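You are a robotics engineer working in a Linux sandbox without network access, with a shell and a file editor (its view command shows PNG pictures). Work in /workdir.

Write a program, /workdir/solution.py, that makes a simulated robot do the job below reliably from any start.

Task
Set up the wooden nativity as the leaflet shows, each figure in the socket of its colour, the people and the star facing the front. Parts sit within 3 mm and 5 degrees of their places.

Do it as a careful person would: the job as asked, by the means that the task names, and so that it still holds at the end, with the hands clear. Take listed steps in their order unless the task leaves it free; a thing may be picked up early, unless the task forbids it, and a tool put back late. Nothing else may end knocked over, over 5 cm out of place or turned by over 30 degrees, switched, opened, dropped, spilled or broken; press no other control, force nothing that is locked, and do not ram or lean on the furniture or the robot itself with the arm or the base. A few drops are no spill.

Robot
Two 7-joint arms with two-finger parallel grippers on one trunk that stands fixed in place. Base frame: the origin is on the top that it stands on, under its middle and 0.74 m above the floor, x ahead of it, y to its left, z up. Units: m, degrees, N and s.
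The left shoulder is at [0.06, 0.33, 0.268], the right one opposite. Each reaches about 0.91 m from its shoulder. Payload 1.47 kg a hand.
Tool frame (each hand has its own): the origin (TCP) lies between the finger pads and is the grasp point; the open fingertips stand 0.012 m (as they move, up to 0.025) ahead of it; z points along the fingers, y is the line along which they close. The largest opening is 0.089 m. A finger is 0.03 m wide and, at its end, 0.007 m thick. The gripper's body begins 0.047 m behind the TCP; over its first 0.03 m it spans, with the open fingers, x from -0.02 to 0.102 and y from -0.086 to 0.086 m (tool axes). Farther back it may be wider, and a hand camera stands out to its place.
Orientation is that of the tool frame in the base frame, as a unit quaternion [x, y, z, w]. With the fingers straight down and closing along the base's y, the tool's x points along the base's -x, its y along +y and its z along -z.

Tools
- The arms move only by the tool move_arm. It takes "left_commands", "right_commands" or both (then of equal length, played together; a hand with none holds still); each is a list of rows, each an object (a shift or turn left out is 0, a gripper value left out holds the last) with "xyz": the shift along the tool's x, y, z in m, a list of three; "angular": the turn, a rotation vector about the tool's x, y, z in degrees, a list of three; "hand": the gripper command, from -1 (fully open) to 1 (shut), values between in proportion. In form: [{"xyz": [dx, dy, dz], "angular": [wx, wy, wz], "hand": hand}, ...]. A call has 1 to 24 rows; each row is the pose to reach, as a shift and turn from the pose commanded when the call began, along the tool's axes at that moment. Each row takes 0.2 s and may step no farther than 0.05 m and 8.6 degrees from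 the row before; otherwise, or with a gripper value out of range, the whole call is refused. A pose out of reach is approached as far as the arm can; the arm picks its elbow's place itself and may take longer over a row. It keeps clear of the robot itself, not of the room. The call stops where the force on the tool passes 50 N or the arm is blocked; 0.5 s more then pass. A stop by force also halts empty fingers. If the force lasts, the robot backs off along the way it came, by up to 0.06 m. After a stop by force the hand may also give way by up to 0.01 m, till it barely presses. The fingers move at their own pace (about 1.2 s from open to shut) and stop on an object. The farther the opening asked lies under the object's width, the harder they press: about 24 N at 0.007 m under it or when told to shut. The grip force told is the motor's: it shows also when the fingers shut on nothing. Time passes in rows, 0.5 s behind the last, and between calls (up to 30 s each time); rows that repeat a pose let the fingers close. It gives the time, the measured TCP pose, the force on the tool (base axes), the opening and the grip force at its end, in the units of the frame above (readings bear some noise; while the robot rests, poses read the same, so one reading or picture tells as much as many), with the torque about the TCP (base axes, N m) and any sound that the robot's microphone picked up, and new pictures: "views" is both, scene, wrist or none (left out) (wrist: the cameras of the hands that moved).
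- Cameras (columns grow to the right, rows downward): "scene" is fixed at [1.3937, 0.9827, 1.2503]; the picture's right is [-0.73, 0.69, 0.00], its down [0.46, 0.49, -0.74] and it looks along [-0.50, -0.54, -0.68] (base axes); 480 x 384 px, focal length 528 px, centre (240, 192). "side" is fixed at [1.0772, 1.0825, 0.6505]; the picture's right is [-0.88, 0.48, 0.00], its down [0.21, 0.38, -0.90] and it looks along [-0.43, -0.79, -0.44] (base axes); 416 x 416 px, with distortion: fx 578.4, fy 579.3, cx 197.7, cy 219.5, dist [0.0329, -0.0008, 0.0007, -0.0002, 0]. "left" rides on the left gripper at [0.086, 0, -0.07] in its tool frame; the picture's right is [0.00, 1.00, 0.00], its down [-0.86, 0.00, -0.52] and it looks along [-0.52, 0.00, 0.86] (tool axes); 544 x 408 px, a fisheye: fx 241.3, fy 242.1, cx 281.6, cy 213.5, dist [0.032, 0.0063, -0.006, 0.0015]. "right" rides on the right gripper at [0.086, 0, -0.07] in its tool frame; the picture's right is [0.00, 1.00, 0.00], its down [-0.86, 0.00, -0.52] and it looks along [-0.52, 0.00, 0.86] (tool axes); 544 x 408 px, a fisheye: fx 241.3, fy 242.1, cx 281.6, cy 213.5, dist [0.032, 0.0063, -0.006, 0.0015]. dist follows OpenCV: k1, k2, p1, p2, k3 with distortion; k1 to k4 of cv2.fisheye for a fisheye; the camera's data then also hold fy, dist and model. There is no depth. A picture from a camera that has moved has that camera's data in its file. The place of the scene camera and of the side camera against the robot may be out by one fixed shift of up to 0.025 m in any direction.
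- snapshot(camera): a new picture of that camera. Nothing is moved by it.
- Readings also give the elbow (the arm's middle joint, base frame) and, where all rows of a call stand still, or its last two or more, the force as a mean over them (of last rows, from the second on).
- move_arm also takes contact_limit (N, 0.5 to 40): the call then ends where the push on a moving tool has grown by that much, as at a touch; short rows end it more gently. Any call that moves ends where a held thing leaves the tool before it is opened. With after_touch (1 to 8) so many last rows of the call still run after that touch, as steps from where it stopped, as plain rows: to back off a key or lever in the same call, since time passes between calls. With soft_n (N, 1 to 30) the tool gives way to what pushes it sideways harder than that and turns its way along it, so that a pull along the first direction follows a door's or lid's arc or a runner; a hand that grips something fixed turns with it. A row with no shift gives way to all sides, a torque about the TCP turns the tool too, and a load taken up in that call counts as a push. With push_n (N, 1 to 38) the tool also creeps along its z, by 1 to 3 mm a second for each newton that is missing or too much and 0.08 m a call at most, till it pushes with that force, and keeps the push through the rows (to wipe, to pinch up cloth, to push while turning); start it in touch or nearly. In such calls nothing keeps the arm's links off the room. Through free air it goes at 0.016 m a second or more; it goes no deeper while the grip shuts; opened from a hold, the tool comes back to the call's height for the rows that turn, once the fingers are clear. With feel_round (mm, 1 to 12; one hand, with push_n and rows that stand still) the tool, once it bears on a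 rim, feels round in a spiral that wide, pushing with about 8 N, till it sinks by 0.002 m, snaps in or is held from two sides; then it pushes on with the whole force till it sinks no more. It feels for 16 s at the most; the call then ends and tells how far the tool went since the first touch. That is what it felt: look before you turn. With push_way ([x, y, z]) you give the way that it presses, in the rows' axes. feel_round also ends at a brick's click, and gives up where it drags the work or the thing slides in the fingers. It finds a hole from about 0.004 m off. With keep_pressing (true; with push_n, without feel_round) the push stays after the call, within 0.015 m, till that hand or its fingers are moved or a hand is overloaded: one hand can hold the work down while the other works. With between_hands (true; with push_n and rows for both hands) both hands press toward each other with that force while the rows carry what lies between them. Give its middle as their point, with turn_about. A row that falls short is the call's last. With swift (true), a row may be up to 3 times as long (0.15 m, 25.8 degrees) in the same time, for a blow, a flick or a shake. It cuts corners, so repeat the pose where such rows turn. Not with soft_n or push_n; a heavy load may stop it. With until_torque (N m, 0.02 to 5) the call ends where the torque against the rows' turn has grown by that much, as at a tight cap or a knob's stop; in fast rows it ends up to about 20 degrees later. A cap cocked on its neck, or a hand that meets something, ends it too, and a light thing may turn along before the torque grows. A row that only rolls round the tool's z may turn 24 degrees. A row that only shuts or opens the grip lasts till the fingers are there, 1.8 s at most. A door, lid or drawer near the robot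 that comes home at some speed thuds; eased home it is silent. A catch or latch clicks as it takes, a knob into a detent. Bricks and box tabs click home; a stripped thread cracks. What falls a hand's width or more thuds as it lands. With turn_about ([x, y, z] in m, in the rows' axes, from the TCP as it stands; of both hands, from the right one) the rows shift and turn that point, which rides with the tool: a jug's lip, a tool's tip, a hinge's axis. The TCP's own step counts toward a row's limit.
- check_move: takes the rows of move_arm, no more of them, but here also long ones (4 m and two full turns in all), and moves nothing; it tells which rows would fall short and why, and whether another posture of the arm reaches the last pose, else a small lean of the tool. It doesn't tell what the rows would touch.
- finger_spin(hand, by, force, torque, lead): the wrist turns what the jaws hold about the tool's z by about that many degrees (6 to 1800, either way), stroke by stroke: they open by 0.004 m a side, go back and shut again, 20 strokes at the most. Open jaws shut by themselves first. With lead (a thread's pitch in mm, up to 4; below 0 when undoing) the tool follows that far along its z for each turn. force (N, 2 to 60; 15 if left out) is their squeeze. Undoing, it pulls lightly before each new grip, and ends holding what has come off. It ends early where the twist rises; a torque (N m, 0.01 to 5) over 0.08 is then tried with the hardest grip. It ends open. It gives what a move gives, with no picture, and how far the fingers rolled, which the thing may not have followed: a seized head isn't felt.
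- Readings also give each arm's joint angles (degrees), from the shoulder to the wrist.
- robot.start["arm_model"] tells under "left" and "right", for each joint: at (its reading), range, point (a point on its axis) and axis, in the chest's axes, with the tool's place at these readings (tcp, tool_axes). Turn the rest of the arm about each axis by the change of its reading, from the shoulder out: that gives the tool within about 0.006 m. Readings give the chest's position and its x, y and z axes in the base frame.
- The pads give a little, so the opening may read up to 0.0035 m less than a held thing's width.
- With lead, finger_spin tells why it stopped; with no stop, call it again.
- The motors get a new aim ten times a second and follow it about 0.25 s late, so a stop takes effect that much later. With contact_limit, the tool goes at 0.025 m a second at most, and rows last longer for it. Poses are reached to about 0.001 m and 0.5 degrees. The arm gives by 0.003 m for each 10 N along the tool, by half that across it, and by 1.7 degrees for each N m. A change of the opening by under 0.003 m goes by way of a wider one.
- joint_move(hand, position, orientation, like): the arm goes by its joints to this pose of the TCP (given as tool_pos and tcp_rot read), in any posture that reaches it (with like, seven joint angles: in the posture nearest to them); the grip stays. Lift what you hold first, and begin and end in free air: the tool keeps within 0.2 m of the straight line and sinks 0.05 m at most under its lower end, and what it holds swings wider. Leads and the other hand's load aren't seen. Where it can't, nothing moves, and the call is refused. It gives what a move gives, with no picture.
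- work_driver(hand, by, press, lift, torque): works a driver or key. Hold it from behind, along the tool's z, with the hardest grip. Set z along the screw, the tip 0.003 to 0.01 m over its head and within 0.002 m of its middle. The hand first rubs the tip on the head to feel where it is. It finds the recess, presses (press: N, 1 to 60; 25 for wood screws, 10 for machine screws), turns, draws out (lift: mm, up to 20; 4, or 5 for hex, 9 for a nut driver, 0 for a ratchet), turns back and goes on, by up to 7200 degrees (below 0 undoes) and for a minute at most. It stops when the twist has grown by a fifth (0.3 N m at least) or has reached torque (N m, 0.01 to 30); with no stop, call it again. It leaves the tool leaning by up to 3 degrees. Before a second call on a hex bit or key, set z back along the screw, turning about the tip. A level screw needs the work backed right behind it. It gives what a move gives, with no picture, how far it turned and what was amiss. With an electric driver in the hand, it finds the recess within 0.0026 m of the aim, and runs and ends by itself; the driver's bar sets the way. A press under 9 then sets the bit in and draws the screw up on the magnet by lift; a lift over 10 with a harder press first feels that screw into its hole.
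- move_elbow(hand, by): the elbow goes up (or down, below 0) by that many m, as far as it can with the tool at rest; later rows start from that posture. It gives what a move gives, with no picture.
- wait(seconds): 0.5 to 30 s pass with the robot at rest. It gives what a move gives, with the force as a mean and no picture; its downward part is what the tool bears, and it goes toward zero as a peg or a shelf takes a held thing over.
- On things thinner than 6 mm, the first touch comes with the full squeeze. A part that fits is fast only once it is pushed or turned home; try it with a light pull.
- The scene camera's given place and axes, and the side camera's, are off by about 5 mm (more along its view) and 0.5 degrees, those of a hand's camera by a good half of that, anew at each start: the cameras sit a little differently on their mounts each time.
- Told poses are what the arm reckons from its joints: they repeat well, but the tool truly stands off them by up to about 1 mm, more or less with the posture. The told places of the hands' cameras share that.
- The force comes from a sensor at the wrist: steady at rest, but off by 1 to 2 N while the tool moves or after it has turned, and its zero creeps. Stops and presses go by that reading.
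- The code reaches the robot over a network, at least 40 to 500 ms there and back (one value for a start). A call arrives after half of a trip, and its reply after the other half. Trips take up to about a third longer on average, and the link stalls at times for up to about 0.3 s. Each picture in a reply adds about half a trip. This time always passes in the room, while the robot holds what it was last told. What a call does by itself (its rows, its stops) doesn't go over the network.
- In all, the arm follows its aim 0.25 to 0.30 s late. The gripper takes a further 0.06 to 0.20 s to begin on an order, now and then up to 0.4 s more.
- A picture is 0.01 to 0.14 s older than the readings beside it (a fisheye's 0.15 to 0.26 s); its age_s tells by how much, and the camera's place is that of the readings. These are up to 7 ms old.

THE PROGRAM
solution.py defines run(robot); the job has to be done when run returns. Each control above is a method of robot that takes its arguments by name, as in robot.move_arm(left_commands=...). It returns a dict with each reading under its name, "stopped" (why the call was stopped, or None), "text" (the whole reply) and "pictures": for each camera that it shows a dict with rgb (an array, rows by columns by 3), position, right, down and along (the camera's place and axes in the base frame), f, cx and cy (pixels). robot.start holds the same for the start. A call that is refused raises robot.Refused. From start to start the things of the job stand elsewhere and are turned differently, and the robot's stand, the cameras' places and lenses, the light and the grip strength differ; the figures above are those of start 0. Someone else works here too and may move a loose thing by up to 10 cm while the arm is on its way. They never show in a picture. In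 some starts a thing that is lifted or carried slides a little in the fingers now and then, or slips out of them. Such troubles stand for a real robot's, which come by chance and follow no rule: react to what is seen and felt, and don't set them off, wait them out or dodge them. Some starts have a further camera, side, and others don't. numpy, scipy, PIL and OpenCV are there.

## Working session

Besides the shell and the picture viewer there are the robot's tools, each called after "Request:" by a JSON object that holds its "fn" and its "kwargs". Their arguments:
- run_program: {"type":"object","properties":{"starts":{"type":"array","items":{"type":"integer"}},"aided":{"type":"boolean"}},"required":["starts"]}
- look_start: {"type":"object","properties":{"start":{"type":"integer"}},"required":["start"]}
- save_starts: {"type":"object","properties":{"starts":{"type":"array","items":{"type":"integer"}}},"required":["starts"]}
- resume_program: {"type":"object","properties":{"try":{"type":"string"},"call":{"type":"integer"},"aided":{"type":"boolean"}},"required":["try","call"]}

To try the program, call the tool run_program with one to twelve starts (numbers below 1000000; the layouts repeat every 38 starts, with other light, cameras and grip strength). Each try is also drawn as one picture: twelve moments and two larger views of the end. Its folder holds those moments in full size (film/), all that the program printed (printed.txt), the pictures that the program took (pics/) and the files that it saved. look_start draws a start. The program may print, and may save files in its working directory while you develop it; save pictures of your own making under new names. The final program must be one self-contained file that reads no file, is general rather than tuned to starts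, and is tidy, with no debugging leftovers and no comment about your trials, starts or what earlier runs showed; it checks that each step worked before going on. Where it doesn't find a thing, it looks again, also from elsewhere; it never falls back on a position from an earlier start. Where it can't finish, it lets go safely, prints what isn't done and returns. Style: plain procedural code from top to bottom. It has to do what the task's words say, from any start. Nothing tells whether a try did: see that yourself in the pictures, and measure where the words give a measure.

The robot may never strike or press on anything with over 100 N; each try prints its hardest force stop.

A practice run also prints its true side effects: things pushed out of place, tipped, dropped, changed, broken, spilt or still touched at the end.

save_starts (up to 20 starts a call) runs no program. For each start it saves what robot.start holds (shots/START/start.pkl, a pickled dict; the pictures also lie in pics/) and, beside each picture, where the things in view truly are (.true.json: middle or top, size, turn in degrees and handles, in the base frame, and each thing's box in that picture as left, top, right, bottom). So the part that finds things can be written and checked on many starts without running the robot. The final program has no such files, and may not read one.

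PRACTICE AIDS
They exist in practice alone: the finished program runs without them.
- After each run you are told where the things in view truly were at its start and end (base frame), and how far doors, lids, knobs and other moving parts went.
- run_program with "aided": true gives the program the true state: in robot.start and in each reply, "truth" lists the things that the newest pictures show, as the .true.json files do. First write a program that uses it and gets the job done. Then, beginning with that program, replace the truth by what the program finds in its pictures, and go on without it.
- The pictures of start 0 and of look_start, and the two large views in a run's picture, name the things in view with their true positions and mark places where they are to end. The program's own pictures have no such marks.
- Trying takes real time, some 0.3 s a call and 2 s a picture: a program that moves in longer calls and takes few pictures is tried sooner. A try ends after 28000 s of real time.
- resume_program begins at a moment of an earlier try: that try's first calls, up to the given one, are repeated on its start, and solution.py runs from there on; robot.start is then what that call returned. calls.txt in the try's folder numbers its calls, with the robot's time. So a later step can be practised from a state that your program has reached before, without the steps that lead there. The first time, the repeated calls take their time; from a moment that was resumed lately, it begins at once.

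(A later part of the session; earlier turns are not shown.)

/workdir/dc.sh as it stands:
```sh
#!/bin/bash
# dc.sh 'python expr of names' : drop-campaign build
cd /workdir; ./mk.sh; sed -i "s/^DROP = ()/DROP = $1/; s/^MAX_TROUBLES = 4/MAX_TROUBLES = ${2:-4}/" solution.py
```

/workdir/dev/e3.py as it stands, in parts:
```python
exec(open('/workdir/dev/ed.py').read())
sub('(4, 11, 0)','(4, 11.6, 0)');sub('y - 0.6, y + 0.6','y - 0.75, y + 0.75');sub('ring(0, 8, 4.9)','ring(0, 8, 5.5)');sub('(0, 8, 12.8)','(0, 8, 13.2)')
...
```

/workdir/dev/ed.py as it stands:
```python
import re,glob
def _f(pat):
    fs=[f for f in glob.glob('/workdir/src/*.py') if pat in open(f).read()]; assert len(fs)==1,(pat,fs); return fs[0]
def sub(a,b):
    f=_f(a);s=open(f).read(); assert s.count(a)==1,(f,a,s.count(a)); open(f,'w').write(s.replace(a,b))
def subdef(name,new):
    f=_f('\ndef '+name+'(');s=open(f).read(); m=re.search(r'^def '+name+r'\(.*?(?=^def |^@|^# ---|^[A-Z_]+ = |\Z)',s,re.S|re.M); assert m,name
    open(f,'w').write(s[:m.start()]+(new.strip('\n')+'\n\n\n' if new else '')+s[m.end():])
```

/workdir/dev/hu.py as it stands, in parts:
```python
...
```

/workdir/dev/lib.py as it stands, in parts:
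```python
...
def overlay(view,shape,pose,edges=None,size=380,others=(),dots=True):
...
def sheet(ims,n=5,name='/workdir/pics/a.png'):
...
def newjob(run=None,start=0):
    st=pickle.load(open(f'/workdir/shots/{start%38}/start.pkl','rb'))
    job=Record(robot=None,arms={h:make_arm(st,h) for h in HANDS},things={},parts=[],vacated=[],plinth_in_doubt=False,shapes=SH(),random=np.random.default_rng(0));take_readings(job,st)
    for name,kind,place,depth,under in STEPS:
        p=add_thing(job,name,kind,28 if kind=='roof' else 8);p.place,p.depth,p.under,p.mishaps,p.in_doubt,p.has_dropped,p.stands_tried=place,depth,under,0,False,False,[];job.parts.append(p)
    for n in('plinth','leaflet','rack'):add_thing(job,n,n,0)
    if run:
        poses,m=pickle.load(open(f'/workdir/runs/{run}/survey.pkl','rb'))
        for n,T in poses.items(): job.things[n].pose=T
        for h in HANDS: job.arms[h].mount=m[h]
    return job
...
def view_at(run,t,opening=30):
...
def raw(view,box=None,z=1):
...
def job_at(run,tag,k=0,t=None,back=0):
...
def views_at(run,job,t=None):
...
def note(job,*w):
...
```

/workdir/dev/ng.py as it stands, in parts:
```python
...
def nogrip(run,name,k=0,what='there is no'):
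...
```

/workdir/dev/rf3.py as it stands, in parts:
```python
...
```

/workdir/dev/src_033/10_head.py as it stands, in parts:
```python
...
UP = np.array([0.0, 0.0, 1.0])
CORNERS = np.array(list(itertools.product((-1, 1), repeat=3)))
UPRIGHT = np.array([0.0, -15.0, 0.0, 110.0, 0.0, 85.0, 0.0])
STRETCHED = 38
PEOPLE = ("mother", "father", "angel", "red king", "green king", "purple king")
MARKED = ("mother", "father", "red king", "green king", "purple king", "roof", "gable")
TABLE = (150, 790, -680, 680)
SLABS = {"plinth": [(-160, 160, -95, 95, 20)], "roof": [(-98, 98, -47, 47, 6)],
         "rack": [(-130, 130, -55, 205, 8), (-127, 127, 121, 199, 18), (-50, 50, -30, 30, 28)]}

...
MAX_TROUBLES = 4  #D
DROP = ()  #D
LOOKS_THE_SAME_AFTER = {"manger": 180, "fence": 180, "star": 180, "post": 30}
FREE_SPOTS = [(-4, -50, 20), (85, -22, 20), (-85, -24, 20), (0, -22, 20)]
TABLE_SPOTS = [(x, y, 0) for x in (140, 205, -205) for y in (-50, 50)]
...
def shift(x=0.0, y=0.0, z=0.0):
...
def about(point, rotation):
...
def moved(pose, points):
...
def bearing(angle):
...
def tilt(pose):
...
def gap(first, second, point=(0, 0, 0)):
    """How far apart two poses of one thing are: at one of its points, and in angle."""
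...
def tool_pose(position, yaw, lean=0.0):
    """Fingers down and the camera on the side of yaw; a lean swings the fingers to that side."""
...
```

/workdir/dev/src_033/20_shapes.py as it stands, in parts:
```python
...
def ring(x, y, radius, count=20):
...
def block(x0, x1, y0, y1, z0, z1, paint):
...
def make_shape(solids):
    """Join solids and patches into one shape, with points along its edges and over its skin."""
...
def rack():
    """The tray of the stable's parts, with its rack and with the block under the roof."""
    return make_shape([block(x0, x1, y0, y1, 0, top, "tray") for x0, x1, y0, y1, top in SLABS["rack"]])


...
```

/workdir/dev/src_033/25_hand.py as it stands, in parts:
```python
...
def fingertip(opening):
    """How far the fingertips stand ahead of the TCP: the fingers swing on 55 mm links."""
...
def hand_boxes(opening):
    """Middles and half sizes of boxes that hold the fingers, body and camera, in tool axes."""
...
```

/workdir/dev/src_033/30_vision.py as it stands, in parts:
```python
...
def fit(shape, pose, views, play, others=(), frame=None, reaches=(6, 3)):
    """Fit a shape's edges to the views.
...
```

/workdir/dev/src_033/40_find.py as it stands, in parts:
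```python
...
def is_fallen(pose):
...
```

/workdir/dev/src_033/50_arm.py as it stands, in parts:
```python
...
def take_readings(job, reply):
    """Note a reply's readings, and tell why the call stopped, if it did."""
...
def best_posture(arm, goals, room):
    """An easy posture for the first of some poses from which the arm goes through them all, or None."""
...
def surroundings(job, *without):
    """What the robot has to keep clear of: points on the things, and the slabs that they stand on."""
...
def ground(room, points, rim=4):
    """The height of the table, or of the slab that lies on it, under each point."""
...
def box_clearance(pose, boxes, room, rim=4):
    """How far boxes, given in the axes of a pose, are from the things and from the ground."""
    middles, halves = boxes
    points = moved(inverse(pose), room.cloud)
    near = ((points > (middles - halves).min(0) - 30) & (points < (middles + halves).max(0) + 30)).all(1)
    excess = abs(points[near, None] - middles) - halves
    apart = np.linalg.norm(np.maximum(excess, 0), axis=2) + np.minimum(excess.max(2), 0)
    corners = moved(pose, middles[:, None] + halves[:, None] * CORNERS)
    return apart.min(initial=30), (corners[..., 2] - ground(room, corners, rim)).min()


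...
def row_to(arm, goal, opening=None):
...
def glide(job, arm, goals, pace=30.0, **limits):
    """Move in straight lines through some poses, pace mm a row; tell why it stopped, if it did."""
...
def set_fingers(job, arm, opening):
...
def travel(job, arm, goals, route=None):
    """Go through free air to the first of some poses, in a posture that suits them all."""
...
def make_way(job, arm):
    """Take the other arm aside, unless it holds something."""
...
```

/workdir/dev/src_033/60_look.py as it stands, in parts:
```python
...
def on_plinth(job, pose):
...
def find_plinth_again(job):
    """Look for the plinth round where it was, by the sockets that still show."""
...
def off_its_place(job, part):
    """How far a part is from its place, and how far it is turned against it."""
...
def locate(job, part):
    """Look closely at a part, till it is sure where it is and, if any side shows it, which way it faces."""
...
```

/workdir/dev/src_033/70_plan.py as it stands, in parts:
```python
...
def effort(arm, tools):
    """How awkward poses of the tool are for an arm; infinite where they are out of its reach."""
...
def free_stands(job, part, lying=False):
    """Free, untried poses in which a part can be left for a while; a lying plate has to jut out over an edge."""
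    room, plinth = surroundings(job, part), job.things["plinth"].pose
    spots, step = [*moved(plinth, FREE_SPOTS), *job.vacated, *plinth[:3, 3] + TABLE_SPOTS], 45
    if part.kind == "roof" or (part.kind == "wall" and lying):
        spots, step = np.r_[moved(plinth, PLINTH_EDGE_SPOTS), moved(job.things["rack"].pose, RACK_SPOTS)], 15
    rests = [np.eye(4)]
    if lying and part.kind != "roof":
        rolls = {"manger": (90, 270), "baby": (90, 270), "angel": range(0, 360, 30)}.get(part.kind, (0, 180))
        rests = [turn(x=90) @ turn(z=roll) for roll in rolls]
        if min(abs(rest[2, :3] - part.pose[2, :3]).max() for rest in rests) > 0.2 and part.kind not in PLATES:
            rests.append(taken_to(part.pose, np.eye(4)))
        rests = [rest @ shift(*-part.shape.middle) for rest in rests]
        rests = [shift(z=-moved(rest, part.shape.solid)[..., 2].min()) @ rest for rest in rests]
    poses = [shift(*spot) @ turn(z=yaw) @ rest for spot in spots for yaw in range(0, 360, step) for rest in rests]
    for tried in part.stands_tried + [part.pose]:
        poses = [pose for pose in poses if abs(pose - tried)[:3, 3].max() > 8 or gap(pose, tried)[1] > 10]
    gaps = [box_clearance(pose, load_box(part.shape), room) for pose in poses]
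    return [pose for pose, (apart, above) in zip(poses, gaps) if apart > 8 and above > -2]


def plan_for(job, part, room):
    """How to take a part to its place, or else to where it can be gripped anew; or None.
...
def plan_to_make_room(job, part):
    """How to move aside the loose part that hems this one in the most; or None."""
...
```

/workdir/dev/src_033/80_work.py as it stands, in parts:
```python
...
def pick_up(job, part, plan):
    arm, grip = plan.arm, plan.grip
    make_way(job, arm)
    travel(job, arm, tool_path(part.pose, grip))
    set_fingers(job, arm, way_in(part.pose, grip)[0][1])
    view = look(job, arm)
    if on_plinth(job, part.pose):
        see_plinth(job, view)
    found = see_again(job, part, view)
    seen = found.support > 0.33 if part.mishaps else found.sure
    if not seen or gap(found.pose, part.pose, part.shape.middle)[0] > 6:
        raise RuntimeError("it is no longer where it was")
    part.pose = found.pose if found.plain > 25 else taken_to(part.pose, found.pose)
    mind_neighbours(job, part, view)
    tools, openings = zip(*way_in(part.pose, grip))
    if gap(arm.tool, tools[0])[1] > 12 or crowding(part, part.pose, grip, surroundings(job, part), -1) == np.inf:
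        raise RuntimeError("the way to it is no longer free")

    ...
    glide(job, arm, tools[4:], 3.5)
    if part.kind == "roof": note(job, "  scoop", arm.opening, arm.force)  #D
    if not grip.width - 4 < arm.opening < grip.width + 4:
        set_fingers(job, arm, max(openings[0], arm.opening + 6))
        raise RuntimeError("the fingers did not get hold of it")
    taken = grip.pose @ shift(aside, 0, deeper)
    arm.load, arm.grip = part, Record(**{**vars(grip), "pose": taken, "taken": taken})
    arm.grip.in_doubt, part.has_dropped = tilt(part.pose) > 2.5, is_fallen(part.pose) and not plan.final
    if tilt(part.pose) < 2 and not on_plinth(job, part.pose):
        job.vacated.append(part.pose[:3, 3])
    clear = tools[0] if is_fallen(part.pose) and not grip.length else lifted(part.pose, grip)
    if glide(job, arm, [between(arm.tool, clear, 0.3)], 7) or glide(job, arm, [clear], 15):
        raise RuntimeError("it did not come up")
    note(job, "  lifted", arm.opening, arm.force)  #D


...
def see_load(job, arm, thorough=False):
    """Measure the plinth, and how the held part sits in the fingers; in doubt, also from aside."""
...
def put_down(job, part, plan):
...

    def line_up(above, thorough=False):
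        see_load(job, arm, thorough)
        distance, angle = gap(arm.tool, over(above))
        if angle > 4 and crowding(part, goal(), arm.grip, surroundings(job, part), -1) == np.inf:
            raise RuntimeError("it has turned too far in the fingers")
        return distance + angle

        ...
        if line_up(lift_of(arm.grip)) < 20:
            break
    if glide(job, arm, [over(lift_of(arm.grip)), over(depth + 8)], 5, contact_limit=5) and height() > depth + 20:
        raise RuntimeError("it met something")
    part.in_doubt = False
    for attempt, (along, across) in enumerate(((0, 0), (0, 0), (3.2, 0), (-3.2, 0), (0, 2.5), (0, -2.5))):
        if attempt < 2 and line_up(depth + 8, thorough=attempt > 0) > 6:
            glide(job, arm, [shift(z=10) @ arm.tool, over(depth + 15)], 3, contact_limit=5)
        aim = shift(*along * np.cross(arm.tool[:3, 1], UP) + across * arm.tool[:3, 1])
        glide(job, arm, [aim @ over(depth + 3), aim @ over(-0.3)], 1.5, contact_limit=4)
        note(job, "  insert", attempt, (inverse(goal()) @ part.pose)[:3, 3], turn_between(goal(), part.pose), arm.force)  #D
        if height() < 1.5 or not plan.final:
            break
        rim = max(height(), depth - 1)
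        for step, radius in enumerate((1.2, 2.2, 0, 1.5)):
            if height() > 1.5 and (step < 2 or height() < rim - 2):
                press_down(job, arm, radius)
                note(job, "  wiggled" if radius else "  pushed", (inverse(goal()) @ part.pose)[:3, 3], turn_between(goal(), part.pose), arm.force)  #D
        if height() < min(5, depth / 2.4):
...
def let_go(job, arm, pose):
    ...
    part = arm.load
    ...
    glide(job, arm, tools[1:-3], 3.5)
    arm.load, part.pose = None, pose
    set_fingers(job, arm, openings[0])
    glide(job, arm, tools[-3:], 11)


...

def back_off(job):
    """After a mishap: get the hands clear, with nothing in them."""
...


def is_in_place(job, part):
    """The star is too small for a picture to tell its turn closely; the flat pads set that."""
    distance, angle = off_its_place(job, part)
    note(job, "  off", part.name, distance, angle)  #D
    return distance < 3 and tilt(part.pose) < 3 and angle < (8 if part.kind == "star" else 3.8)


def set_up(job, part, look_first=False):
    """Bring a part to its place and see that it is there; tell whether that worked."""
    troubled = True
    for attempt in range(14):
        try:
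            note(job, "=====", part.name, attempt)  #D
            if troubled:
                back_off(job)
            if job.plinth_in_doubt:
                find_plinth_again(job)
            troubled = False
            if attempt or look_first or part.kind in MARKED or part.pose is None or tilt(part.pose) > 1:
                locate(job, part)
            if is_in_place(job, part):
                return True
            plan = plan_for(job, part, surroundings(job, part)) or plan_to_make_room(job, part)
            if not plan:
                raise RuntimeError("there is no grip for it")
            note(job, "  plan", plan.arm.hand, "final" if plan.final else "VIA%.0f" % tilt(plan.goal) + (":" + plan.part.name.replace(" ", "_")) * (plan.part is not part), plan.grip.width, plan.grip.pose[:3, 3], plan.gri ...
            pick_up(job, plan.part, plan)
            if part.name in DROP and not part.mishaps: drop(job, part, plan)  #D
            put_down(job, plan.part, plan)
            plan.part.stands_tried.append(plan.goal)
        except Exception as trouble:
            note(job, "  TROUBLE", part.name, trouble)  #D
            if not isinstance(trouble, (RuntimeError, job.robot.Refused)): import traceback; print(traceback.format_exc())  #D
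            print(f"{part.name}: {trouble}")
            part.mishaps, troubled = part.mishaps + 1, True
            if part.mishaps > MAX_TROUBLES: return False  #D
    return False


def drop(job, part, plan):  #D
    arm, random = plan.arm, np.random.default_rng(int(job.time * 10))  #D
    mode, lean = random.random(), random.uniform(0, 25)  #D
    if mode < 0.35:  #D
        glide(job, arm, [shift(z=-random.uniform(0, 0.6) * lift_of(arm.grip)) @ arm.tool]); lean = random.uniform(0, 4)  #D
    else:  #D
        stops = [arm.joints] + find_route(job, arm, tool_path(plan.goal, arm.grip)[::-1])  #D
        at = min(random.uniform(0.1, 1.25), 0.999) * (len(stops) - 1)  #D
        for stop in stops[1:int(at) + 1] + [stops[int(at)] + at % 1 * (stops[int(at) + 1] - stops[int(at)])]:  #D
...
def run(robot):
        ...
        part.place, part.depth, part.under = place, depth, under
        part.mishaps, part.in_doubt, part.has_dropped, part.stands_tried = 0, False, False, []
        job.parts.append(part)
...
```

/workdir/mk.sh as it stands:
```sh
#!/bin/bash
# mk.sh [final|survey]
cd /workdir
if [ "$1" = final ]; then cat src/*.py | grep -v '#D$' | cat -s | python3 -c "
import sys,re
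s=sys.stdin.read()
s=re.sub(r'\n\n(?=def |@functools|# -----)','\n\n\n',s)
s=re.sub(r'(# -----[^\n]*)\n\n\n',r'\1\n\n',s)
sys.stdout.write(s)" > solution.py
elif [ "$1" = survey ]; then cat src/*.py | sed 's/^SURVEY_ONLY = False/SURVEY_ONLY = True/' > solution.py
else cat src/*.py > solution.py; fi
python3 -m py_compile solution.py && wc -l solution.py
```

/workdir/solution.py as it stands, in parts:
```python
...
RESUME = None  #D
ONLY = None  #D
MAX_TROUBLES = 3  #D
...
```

```bash
cd /workdir && grep -n "stopped\|refused" runs/033_start258/log.txt | grep -v "contact\|touch" | cut -c1-200 | head; cat dev/ng.py; timeout 200 python3 dev/ng.py "033_start258:angel" | tail -20; cat > /tmp/v.py <<'E'
exec(open('/workdir/dev/lib.py').read())
sheet([raw(view_at('033_start258',t),z=1) for t in (1007,1129,1807,1817,1821,1825)]+[raw(view_at('033_start244',t),z=1) for t in (540,547,566)],3)
E
python3 /tmp/v.py
```

```text
67: 135.9   glide stopped stopped in row 14 (left hand): the force on the tool changed by as much as was asked; the  [0.  0.2 0.3]
219: 459.7   glide stopped stopped in row 14 (left hand): the force on the tool changed by as much as was asked; the  [ 0.2 -0.1  0.9]
361: 717.0   glide stopped stopped in row 10 (left hand): the force on the tool changed by as much as was asked; the  [ 0.   0.1 -0.3]
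540:1065.7   glide stopped stopped in row 2 (right hand): the held thing left the tool; the commanded pose is now the [1.8 0.1 0.1]
573:1132.4   glide stopped stopped in row 11 (right hand): the force on the tool changed by as much as was asked; the [-0.3 -0.2  1.1]
583:1152.8   glide stopped stopped in row 9 (right hand): the force on the tool changed by as much as was asked; the  [ 0.1 -0.5  0.8]
587:1163.7   glide stopped stopped in row 9 (right hand): the force on the tool changed by as much as was asked; the  [-0.2 -0.4  0.5]
591:1174.5   glide stopped stopped in row 8 (right hand): the force on the tool changed by as much as was asked; the  [0.2 0.1 1. ]
595:1185.3   glide stopped stopped in row 8 (right hand): the force on the tool changed by as much as was asked; the  [0.  0.1 1.1]
599:1196.1   glide stopped stopped in row 8 (right hand): the force on the tool changed by as much as was asked; the  [ 0.  -0.1  1. ]
exec(open('/workdir/dev/hu.py').read())
ims=[];ims2=[]
def plot(job,part,a):
    c=moved(part.pose,part.shape.middle);room=surroundings(job,part);g=np.mgrid[-150:150,-150:150,:1].T[0]*(1,1,1)+c
    im=np.dstack([60+5*ground(room,g,rim=0)]*3).astype('u1')
    for P_,col in((room.cloud,None),(moved(part.pose,part.shape.cloud),(255,0,0))):
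        for p in P_[np.argsort(P_[:,2])]: cv2.circle(im,(int(p[0]-c[0]+150),int(p[1]-c[1]+150)),1,col or (0,int(min(255,60+2*p[2])),255),-1)
    cv2.putText(im,f'{a} {c.round()} {tilt(part.pose):.0f}',(2,12),0,.38,(255,255,255));return im
def nogrip(run,name,k=0,what='there is no'):
    L=[l for l in open(f'/workdir/runs/{run}/log.txt') if f'TROUBLE {name} {what}' in l];job=job_at(run,'TROUBLE',t=float(L[k].split()[0]));return job,job.things[name]
if __name__=='__main__':
  for a in sys.argv[1:]:
    run,name,*w=a.split(':');job,part=nogrip(run,name,0,*w)
    ims.append(plot(job,part,name));ims2.append(crop(views_at(run,job),moved(part.pose,part.shape.middle),100))
    room=surroundings(job,part);G=grips_of(part.kind,True);c=guessed_costs(job,part.pose,G,room,.1);ch=list(itertools.product(job.arms.values(),G))
    f=np.flatnonzero(np.isfinite(c));f2=[k for k in f if crowding(part,part.pose,ch[k][1],room)<np.inf]
    f3=[k for k in f2[:60] if best_posture(ch[k][0],tool_path(part.pose,ch[k][1]),room) is not None]
    print(a,len(G),len(f),len(f2),len(f3),len(free_stands(job,part)),len(free_stands(job,part,True)),sorted(set((ch[k][0].hand[0],ch[k][1].width,round(180-tilt(part.pose@ch[k][1].pose)),round(180-tilt(ch[k][1].pose))) for k in f3))[:8])
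  sheet(ims+ims2,len(ims))
033_start258:angel 15360 513 0 0 130 1088 []
```

View /workdir/pics/a.png

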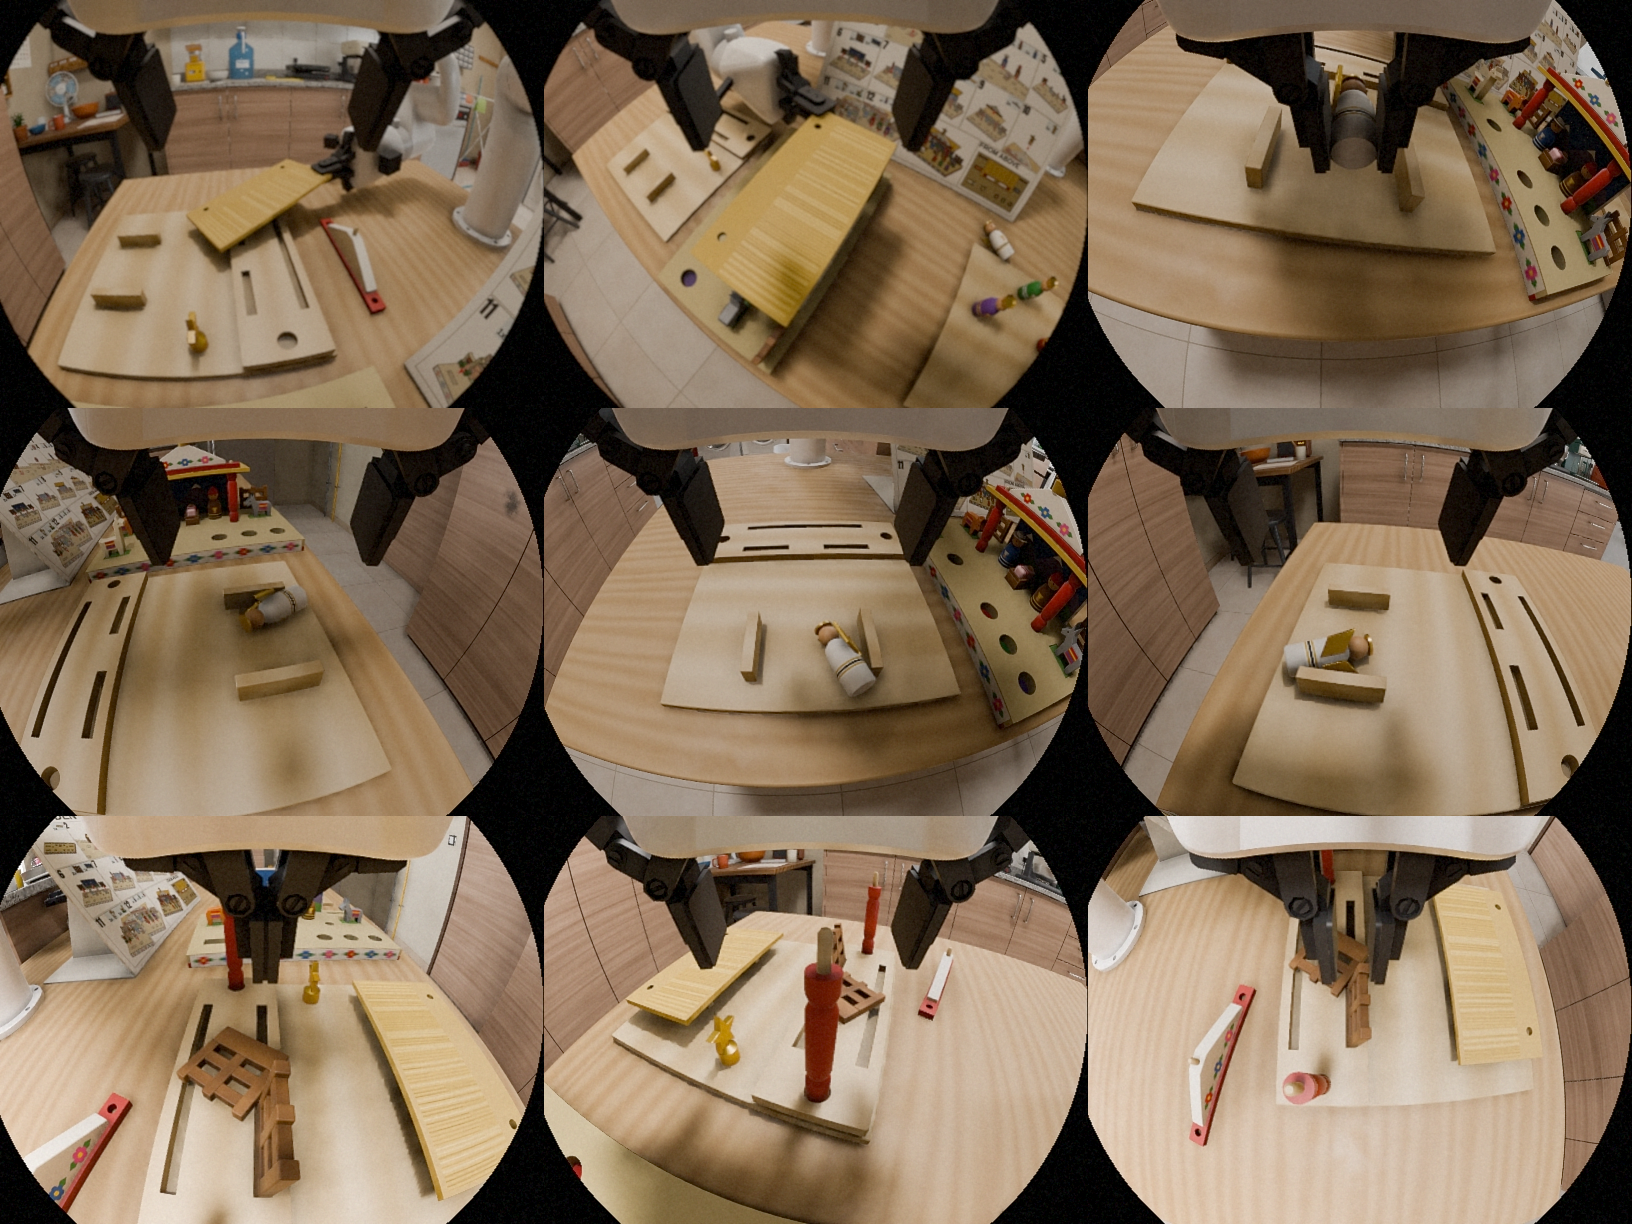

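```bash
cd /workdir && cat > /tmp/v.py <<'E'
exec(open('/workdir/dev/lib.py').read())
run='033_start258';job=job_at(run,'TROUBLE',t=1825.8);R=job.things['rack'].pose
vs=[views_at(run,job,t) for t in (1817,1821,1825)]
best=[]
for c in (42,43,44,45,46):
 for w in (4,5):
  for l in (24,25,27,30):
    sh=make_shape([block(s*c-w,s*c+w,-l,l,8,28,"tray") for s in(-1,1)])
    f=fit(sh,R,vs,(1,1,0,0,0,.3),[]);best.append((f.support,c,w,l,f.change[:2]))
for b in sorted(best,key=lambda b:-b[0])[:5]:print(b)
_,c,w,l,_=max(best,key=lambda b:b[0]);sh=make_shape([block(s*c-w,s*c+w,-l,l,8,28,"tray") for s in(-1,1)])
sheet([overlay(v,sh,R,size=450) for v in vs],3)
E
timeout 200 python3 /tmp/v.py
```

```text
(np.float64(0.5275964772181678), 45, 5, 30, array([-0.57, -3.64]))
(np.float64(0.49508147565025756), 46, 4, 30, array([-0.38, -2.95]))
(np.float64(0.4759774870033772), 45, 5, 27, array([ 1.81, -3.7 ]))
(np.float64(0.4713483586132295), 46, 5, 30, array([-0.54, -2.85]))
(np.float64(0.44547833933418424), 45, 5, 25, array([-0.84, -3.63]))
```

View /workdir/pics/a.png

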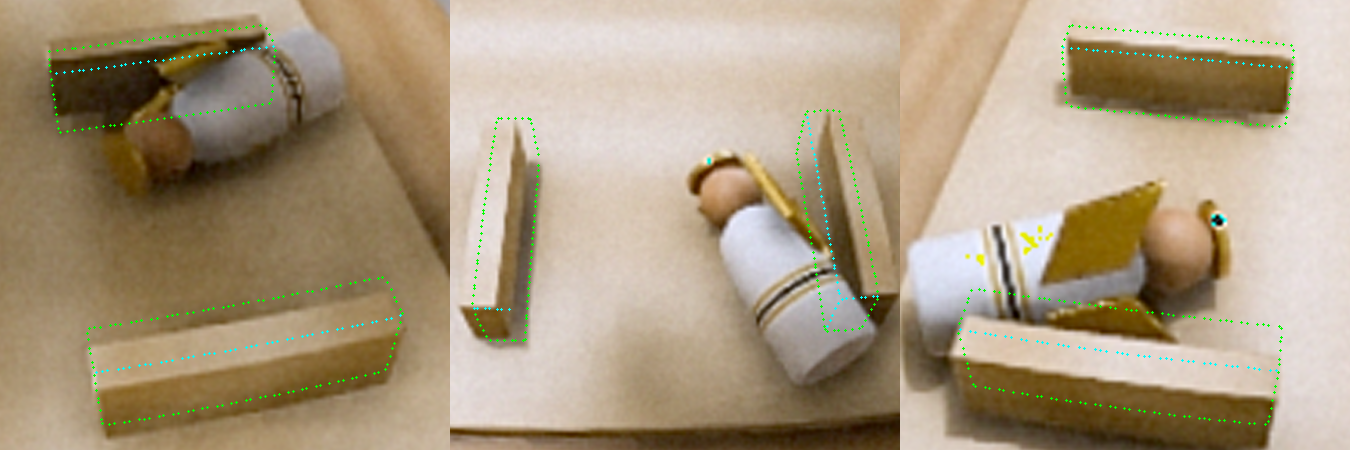

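```bash
cd /workdir && sed -i 's/for c in (42,43,44,45,46)/for c in (48,49,50,51,52)/; s/(24,25,27,30)/(28,30,32)/' /tmp/v.py && timeout 200 python3 /tmp/v.py; sed -n 1,75p src/20_shapes.py
```

```text
(np.float64(0.6584695319778956), 50, 5, 30, array([-0.36,  1.19]))
(np.float64(0.6137413682858905), 50, 4, 30, array([-0.21,  1.23]))
(np.float64(0.605204303000135), 50, 5, 28, array([1.29, 1.17]))
(np.float64(0.5913270324677724), 50, 5, 32, array([1.79, 1.14]))
(np.float64(0.553136941675831), 50, 4, 28, array([1.62, 1.19]))
# ---------------------------------------------------------------- shapes

# How each paint looks in the shade, in the light, and where it glints.
PAINT = {
    "blue": [(12, 20, 32), (22, 62, 118), (70, 100, 145)],
    "green": [(10, 14, 0), (30, 80, 25), (80, 105, 60)],
    "purple": [(28, 12, 20), (80, 42, 100), (115, 80, 125)],
    "red": [(45, 4, 0), (150, 18, 3), (185, 95, 82)],
    "brown": [(16, 5, 0), (90, 50, 6), (150, 112, 82)],
    "white": [(80, 62, 40), (188, 187, 182), (215, 205, 188)],
    "cream": [(78, 58, 30), (165, 151, 123), (210, 201, 184)],
    "turf": [(13, 15, 0), (62, 92, 18), (122, 155, 90)],
    "grey": [(32, 27, 18), (100, 97, 88), (145, 142, 138)],
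    "orange": [(55, 20, 0), (175, 85, 15), (200, 135, 92)],
    "pink": [(100, 58, 45), (170, 120, 112), (200, 163, 158)],
    "gold": [(68, 40, 0), (175, 130, 12), (205, 175, 110)],
    "skin": [(66, 34, 6), (155, 105, 50), (185, 140, 100)],
    "black": [(8, 4, 2), (25, 20, 15), (60, 50, 40)],
    "straw": [(124, 89, 4), (190, 152, 72), (215, 185, 135)],
    "hay": [(90, 66, 20), (180, 155, 85), (195, 175, 125)],
    "night": [(6, 8, 14), (20, 30, 50), (46, 86, 152)],
    "hill": [(19, 10, 8), (55, 35, 35), (125, 106, 140)],
    "grass": [(12, 16, 0), (40, 60, 16), (110, 152, 60)],
    "peg": [(80, 50, 18), (160, 130, 85), (200, 180, 145)],
    "sand": [(85, 67, 32), (168, 148, 104), (196, 182, 148)],
    "hole": [(8, 3, 0), (60, 30, 20), (100, 85, 60)],
    "paper": [(70, 60, 46), (165, 159, 149), (204, 198, 189)],
    "wood": [(85, 58, 24), (168, 131, 88), (216, 187, 153)],
    "tray": [(80, 57, 28), (168, 143, 104), (210, 196, 172)],
    "tiles": [(85, 70, 55), (155, 141, 124), (200, 189, 176)]}
SHEEN = (235, 222, 208)
GROUNDS = ("wood", "tray", "tiles", "paper", "sand", "straw")
LIT = (np.array(list(PAINT.values()))[:, 1] / 255) ** 2.2 + 0.005
LIT_PLINTH = np.array([186, 168, 131]) / 255
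PAINTS = list(PAINT)
SPACING = 1.0
LIFT = 0.05
LEAFLET_LEAN = 30


def ring(x, y, radius, count=20):
    angles = np.arange(count) * 2 * np.pi / count
    return np.c_[x + radius * np.cos(angles), y + radius * np.sin(angles)]


def oblong(x0, x1, y0, y1):
    return np.array([(x0, y0), (x1, y0), (x1, y1), (x0, y1)], float)


def cut_into_triangles(outline):
    """Corner numbers of the triangles that fill an anticlockwise outline."""
    def area(a, b, c):
        (x0, y0), (x1, y1), (x2, y2) = outline[a], outline[b], outline[c]
        return (x1 - x0) * (y2 - y0) - (y1 - y0) * (x2 - x0)

    left, triangles = list(range(len(outline))), []
    while len(left) > 2:
        ears = ((left[i - 2], left[i - 1], left[i]) for i in range(len(left)))
        a, b, c = next((a, b, c) for a, b, c in ears if area(a, b, c) > 0 and not any(
            min(area(a, b, p), area(b, c, p), area(c, a, p)) > 0 for p in left))
        triangles.append((a, b, c))
        left.remove(b)
    return triangles


def lathe(profile, paint, at=(0, 0, 0), sides=24):
    """A turned solid: (radius, height) from the bottom up, with one paint or one for each step."""
    paints = [paint] * len(profile) if isinstance(paint, str) else paint
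    rings = [np.c_[ring(0, 0, radius, sides), np.full(sides, z)] + at for radius, z in profile]
    faces = []
    for low, high, colour in zip(rings, rings[1:], paints):
        for i in range(sides):
            faces += [((low[i - 1], low[i], high[i]), colour, None),
                      ((low[i - 1], high[i], high[i - 1]), colour, None)]
    return faces
```

```bash
cd /workdir && grep -n "CORNERS" src/*.py | cut -c1-150; cat > /tmp/e.py <<'E'
exec(open('/workdir/dev/ed.py').read())
sub('''"rack": [(-130, 130, -55, 205, 8), (-127, 127, 121, 199, 18), (-50, 50, -30, 30, 28)]}''',
    '''"rack": [(-130, 130, -55, 205, 8), (-127, 127, 121, 199, 18), (-55, -45, -30, 30, 28), (45, 55, -30, 30, 28)]}''')
sub('with the block under the roof','with the two bars under the roof')
sub('''CORNERS = np.array(list(itertools.product((-1, 1), repeat=3)))
''','''CORNERS = np.array(list(itertools.product((-1, 1), repeat=3)))
LATTICE = np.array(list(itertools.product((-1, 0, 1), repeat=3)))
''')
sub('''    corners = moved(pose, middles[:, None] + halves[:, None] * CORNERS)
    return apart.min(initial=30), (corners[..., 2] - ground(room, corners, rim)).min()''','''    spots = moved(pose, middles[:, None] + halves[:, None] * LATTICE)
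    return apart.min(initial=30), (spots[..., 2] - ground(room, spots, rim)).min()''')
sub('''    if tilt(part.pose) < 2 and not on_plinth(job, part.pose):
        job.vacated''','''    if tilt(part.pose) < 2 and part.pose[2, 3] < 12 and not on_plinth(job, part.pose):
        job.vacated''')
sub('''    seen = found.support > 0.33 if part.mishaps else found.sure''','''    seen = found.sure if plan.final and not part.mishaps else found.support > 0.33''')
sub('''            pick_up(job, plan.part, plan)
''','''            if plan.part is not part:
                locate(job, plan.part)
            pick_up(job, plan.part, plan)
''')
sub('''        aim = shift(*along * np.cross(arm.tool[:3, 1], UP) + across * arm.tool[:3, 1])
''','''        aim = shift(*along * np.cross(arm.tool[:3, 1], UP) + across * arm.tool[:3, 1])
        if part.kind == "roof":
            aim = about(arm.tool[:3, 3], UP * along / 3) @ shift(*across * part.pose[:3, 0])
''')
sub('''    def line_up(above, thorough=False):
        see_load(job, arm, thorough)
''','''    def line_up(above, thorough=False):
        if plan.final or part.kind != "roof":
            see_load(job, arm, thorough)
''')
subdef('is_in_place','''
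def is_in_place(job, part):
    """The star is too small for a picture to tell its turn closely; the pads on its flat sides have to set that."""
    distance, angle = off_its_place(job, part)
    note(job, "  off", part.name, distance, angle)  #D
    if part.kind == "star":
        return distance < 3 and tilt(part.pose) < 3 and angle < (8 if part.held_width < 6 else 1.5)
    return distance < 3 and tilt(part.pose) < 3 and angle < 3.8
''')
sub('''    arm.load, part.pose = None, pose
''','''    arm.load, part.pose, part.held_width = None, pose, arm.grip.width
''')
sub('''        part.mishaps, part.in_doubt, part.has_dropped, part.stands_tried = 0, False, False, []''','''        part.mishaps, part.held_width, part.stands_tried = 0, 0, []
        part.in_doubt = part.has_dropped = False''')
E
python3 /tmp/e.py; sed -i 's/p.stands_tried=place,depth,under,0,False,False,\[\]/p.stands_tried,p.held_width=place,depth,under,0,False,False,[],0/' dev/lib.py; cat dev/ng2.py; timeout 200 python3 dev/ng2.py "033_start258:angel"; (timeout 400 python3 dev/rf3.py "[0,8,10,16,20,22,26,30,32,34]" > /tmp/a.txt 2>&1 & timeout 400 python3 dev/rf3.py "[1,3,5,6,7,15,17,29,31,35]" > /tmp/b.txt 2>&1; wait); cat /tmp/a.txt /tmp/b.txt | sort -n
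```

```text
src/10_head.py:25:CORNERS = np.array(list(itertools.product((-1, 1), repeat=3)))
src/50_arm.py:164:    corners = moved(pose, middles[:, None] + halves[:, None] * CORNERS)
src/80_work.py:66:        side = max(CORNERS * (0.7, 1, 0) @ arm.tool[:3, :3].T, key=side.dot)
__name__='x';exec(open('/workdir/dev/ng.py').read())
for a in sys.argv[1:]:
    run,name,*w=a.split(':');job,part=nogrip(run,name,0,*w);part.mishaps=1;t=time.time()
    p=plan_for(job,part,surroundings(job,part))
    print(a,p and (p.arm.hand,p.final,round(tilt(p.goal)),p.goal[:3,3],p.grip.pose[:3,3],p.grip.pose[:3,2],job.info[:2]),round(time.time()-t),flush=True)
033_start258:angel None 19
0 yaw 90 | right final [-107.    0.] 18 0s
1 yaw -178 | right final [-98.  56.] 25 3s
3 yaw 90 | right final [-107.    0.] 21 1s
5 yaw 90 | right final [-108.   43.] 21 1s
6 yaw 90 | right final [-110.  -14.] 23 3s
7 yaw 90 | right final [-108.   43.] 23 2s
8 yaw -168 | right final [-98.  56.] 25 2s
10 yaw 180 | right final [-98.  56.] 25 2s
15 yaw -176 | right final [-98.  56.] 25 3s
16 yaw 6 | right VIA(568.0,-415.0,28.0) yaw -30.0 [37. 62.] 52 34s | right final [-30. -59.] 20 0s
17 yaw 92 | right final [-110.  -14.] 21 1s
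20 yaw -6 (leaflet guessed) | right VIA(470.7,-361.5,18.0) yaw 30.0 [-107.    0.] 40 3s | right final [-16. -59.] 18 0s
22 yaw 90 | right final [-108.   43.] 25 4s
26 yaw -3 | right VIA(408.0,-407.0,18.0) yaw 30.0 [-107.    0.] 39 3s | right final [-16. -59.] 18 0s
29 yaw -176 | right final [-98.  56.] 25 3s
30 yaw 1 | right VIA(459.2,-457.2,18.0) yaw 30.0 [-110.   22.] 42 4s | right final [-36. -62.] 19 1s
31 yaw -1 | right VIA(455.1,-401.1,18.0) yaw -60.0 [-110.   -7.] 44 4s | right final [-13. -59.] 19 1s
32 yaw 87 | right final [-107.    0.] 23 5s
34 yaw 90 | right final [-110.  -14.] 25 5s
35 yaw 90 | right final [-110.  -14.] 23 3s
```

```bash
cd /workdir && cat > /tmp/e.py <<'E'
exec(open('/workdir/dev/ed.py').read())
sub('''    return [pose for pose, (apart, above) in zip(poses, gaps) if apart > 8 and above > -2]
''','''    return [pose for pose, (apart, above) in zip(poses, gaps) if apart > 8 and above > -2 and is_borne(part, pose, room)]


def is_borne(part, pose, room):
    """Whether the ground bears a part on all sides of its middle."""
    points = moved(pose, part.shape.cloud)
    borne = points[ground(room, points, rim=-4) > points[:, 2].min() - 3] - moved(pose, part.shape.middle)
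    return (borne[:, :2] @ ring(0, 0, 1).T).max(0, initial=0).min() > 1
''')
E
python3 /tmp/e.py; grep "Not done" runs/031*/printed.txt; grep "no grip" runs/031*/printed.txt | sed 's/runs\///; s/\/printed.txt//; s/: there.*//' | sort -u > /tmp/ng.txt; mapfile -t A < /tmp/ng.txt; n=${#A[@]}; (timeout 400 python3 dev/ng2.py "${A[@]:0:n/2}" > /tmp/a.txt 2>&1 & timeout 400 python3 dev/ng2.py "${A[@]:n/2}" > /tmp/b.txt 2>&1; wait); cat /tmp/a.txt /tmp/b.txt | sed 's/array//g' | cut -c1-170
```

```text
runs/031_start304/printed.txt:Not done: star, llama, angel, red king, green king
runs/031_start311/printed.txt:Not done: ox, roof, gable, star, llama, angel, red king
runs/031_start318/printed.txt:Not done: mother, right fence, roof, gable, star, llama
runs/031_start325/printed.txt:Not done: donkey, roof, gable, star, angel
031_start304:green king ('left', np.False_, 93, ([ 358.22, -226.22,   13.84]), ([-19.23,  -0.  ,  22.85]), ([0.97, 0.  , 0.26]), (2298, np.float32(27.747482))) 46
031_start304:red king ('right', np.False_, 0, ([717.59,  14.59,  -0.4 ]), ([20.52,  5.5 , 31.03]), ([-0.84, -0.22, -0.5 ]), (52, np.float32(17.206776))) 12
031_start311:angel ('left', np.False_, 90, ([652.4 , -53.1 ,  26.01]), ([17.24,  9.95,  7.  ]), ([-0.87, -0.5 , -0.  ]), (14, np.float32(19.36916))) 12
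031_start311:red king None 43
031_start318:right fence None 4
031_start325:angel ('right', np.False_, 90, ([653.3 , -52.79,  25.81]), ([21.41, 12.36,  6.01]), ([-0.75, -0.43,  0.5 ]), (84, np.float32(22.973616))) 14
```

```bash
cd /workdir && grep -c "def is_borne" src/70_plan.py && timeout 200 python3 dev/ng.py "031_start311:red king" "031_start318:right fence" "033_start258:angel" | cut -c1-220; grep -h -v dropped runs/031*/printed.txt | sort | uniq -c | sort -rn | head -30 | cut -c1-150
```

```text
1
031_start311:red king 15360 641 2 2 75 88 [('r', 24.2, 44, 135)]
031_start318:right fence 1536 372 0 0 58 115 []
033_start258:angel 15360 551 0 0 74 542 []
      8 llama: it is not to be seen
      6 red king: there is no grip for it
      6 angel: there is no grip for it
      4 right post: it has slipped out
      4 red king: it has slipped out
      4 purple king: it has slipped out
      4 ox: it has slipped out
      4 mother: it has slipped out
      4 left fence: it has slipped out
      4 green king: it has slipped out
      4 father: it has slipped out
      4 baby: it has slipped out
      4 angel: the fingers met something
      3 star: it is not to be seen
      3 right fence: it has slipped out
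      3 ox: it is not to be seen
      3 mother: it is not to be seen
      3 manger: it has slipped out
      3 llama: it has slipped out
      3 donkey: the way to it is no longer free
      3 donkey: it has slipped out
      2 right fence: there is no grip for it
      2 manger: the fingers did not get hold of it
      2 green king: there is no grip for it
      2 angel: it has slipped out
      1 wall: no way is free
      1 star: it has slipped out
      1 right fence: it is not to be seen
      1 llama: the fingers met something
      1 llama: it is no longer where it was
```

View /workdir/pics/a.png

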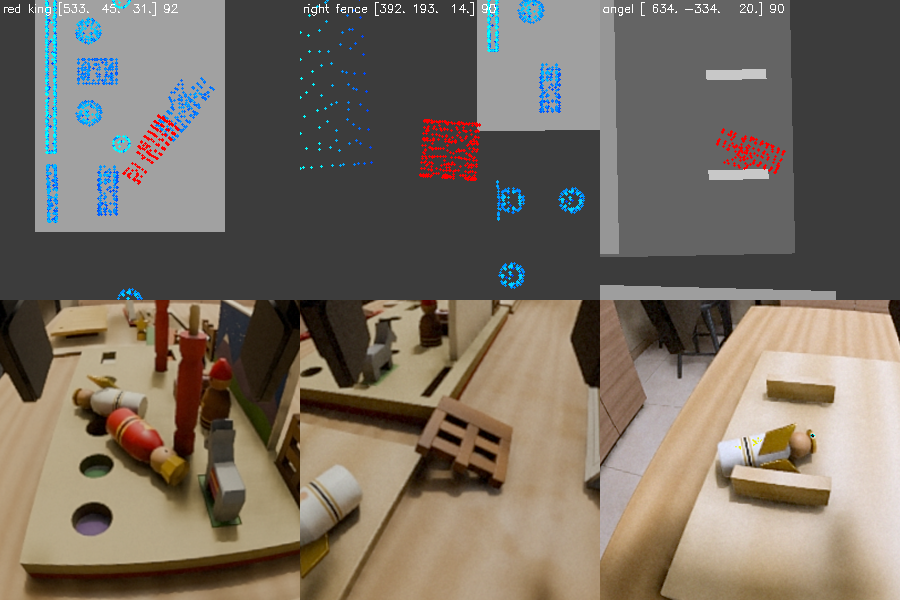

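```bash
cd /workdir && cat > /tmp/e.py <<'E'
exec(open('/workdir/dev/ed.py').read())
open('/workdir/src/70_plan.py','a').write('''def plan_to_draw_clear(job, part):
    """An arm, and the tool's poses, to draw a fallen part towards open ground under the shut fingers."""
    room, cloud = surroundings(job, part), moved(part.pose, part.shape.cloud)
    middle = moved(part.pose, part.shape.middle)
    grid = middle + np.mgrid[-150:150:4, -150:150:4, :1].reshape(3, -1).T
    obstacles = cKDTree(np.r_[room.cloud, grid[(ground(room, grid, rim=0) > cloud[:, 2].min() + 4) | (grid[:, 0] > BRINK)]])

    def openness(way):
        gaps = [obstacles.query(cloud + share * way)[0].min() for share in (0.15, 0.4, 0.7, 1)]
        return np.sqrt(np.minimum(gaps, 40)).sum() + 2 * job.random.random()

    near = cloud[np.argsort(np.linalg.norm((cloud - middle)[:, :2], axis=1))[:len(cloud) // 3]]
    tools = [tool_pose((*middle[:2], near[:, 2].max()), yaw, lean) @ shift(12 * np.sign(lean), 0, -fingertip(0))
             for yaw in range(0, 360, 30) for lean in (0, -20, 20, -45, 45)]
    options = sorted(itertools.product(job.arms.values(), tools), key=lambda option: effort(*option))
    for way in sorted((45 * bearing(angle) for angle in range(0, 360, 30)), key=openness)[:-5:-1]:
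        for arm, tool in options:
            path = [shift(*step) @ tool for step in (35 * UP, -5 * UP, way - 5 * UP, way + 35 * UP)]
            if (min(box_clearance(pose, hand_boxes(0), room)[0] for pose in path) > 3
                    and best_posture(arm, path, room) is not None):
                return arm, path
    raise RuntimeError("there is no grip for it")


''')
sub('''TABLE = (150, 790, -680, 680)
''','''TABLE = (150, 790, -680, 680)
BRINK = 690
''')
sub('''def back_off(job):''','''def draw_clear(job, part):
    """Draw a fallen part that can't be gripped where it lies a little way off, with a light push on its top."""
    arm, (above, start, end, away) = plan_to_draw_clear(job, part)
    note(job, "  draw", arm.hand, start[:3, 3], end[:3, 3] - start[:3, 3], start[:3, 2])  #D
    make_way(job, arm)
    set_fingers(job, arm, 0)
    travel(job, arm, [above, start, end, away])
    if glide(job, arm, [start], 3, contact_limit=3) and gap(arm.tool, start)[0] < 10:
        rows = [row_to(arm, shift(*share * (end - start)[:3, 3]) @ arm.tool) for share in np.r_[0, 0, 0:1:12j]]
        take_readings(job, job.robot.move_arm(**{arm.hand + "_commands": rows}, push_n=3, soft_n=6,
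                                              push_way=(-arm.tool[2, :3]).tolist()))
    note(job, "  drawn", arm.tool[:3, 3] - start[:3, 3], arm.force)  #D
    glide(job, arm, [shift(z=above[2, 3] - arm.tool[2, 3]) @ arm.tool], 11)


def back_off(job):''')
subdef('set_up','''
def set_up(job, part, look_first=False):
    """Bring a part to its place and see that it is there; tell whether that worked."""
    in_a_row, troubled = 0, True
    for attempt in range(14):
        try:
            note(job, "=====", part.name, attempt)  #D
            if troubled:
                back_off(job)
            if job.plinth_in_doubt:
                find_plinth_again(job)
            if attempt or look_first or part.kind in MARKED or part.pose is None or tilt(part.pose) > 1:
                locate(job, part)
            if is_in_place(job, part):
                return True
            if part.name in DROP and attempt == 1 and is_fallen(part.pose) and DRAG: draw_clear(job, part); continue  #D
            plan = plan_for(job, part, surroundings(job, part)) or plan_to_make_room(job, part)
            if is_fallen(part.pose) and (not plan or in_a_row == 3):
                draw_clear(job, part)
                raise RuntimeError("it had to be drawn clear")
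            if not plan:
                raise RuntimeError("there is no grip for it")
            note(job, "  plan", plan.arm.hand, "final" if plan.final else "VIA%.0f" % tilt(plan.goal) + (":" + plan.part.name.replace(" ", "_")) * (plan.part is not part), plan.grip.width, plan.grip.pose[:3, 3], plan.grip.pose[:3, 2], plan.grip.pose[:3, 0], job.info[0], job.info[1], np.array(job.info[2]))  #D
            if plan.part is not part:
                locate(job, plan.part)
            pick_up(job, plan.part, plan)
            if part.name in DROP and not part.mishaps: drop(job, part, plan)  #D
            put_down(job, plan.part, plan)
            plan.part.stands_tried.append(plan.goal)
            in_a_row, troubled = 0, False
        except Exception as trouble:
            note(job, "  TROUBLE", part.name, trouble)  #D
            if not isinstance(trouble, (RuntimeError, job.robot.Refused)): import traceback; print(traceback.format_exc())  #D
            print(f"{part.name}: {trouble}")
            part.mishaps, in_a_row, troubled = part.mishaps + 1, in_a_row + 1, True
            if in_a_row > 5:
                break
            if part.mishaps > MAX_TROUBLES: return False  #D
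    return False
''')
sub('DROP = ()  #D\n','DROP = ()  #D\nDRAG = False  #D\n')
E
python3 /tmp/e.py; cat > dev/dr.py <<'E'
__name__='x';exec(open('/workdir/dev/ng.py').read())
for a in sys.argv[1:]:
    run,name,*w=a.split(':');job,part=nogrip(run,name,0,*w);t=time.time()
    arm,p=plan_to_draw_clear(job,part);w=(p[2]-p[1])[:3,3];print(a,arm.hand,p[1][:3,3],p[1][:3,2],w,round(time.time()-t,1))
    part.pose=shift(*w)@part.pose;p=plan_for(job,part,surroundings(job,part));print('  ->',p and (p.final,tilt(p.goal)))
E
timeout 300 python3 dev/dr.py "031_start311:red king" "031_start318:right fence" "033_start258:angel"
```

```text
031_start311:red king left [532.98  53.26  64.39] [-0.   -0.71 -0.71] [38.97 22.5   0.  ] 0.2
  -> (np.False_, np.float64(0.0))
031_start318:right fence left [391.72 193.2   46.39] [ 0. -0. -1.] [-22.5   38.97   0.  ] 0.0
  -> None
033_start258:angel right [ 634.29 -334.1    61.38] [ 0. -0. -1.] [  0. -45.   0.] 0.0
  -> (np.False_, np.float64(90.0))
```

```bash
cd /workdir && ./dc.sh '("mother","ox","wall","left fence","left post")' 4 && sed -i 's/^DRAG = False/DRAG = True/; s/^ONLY = None/ONLY = ("mother","ox","wall","left fence","left post")/' solution.py
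```

```text
2287 solution.py
```

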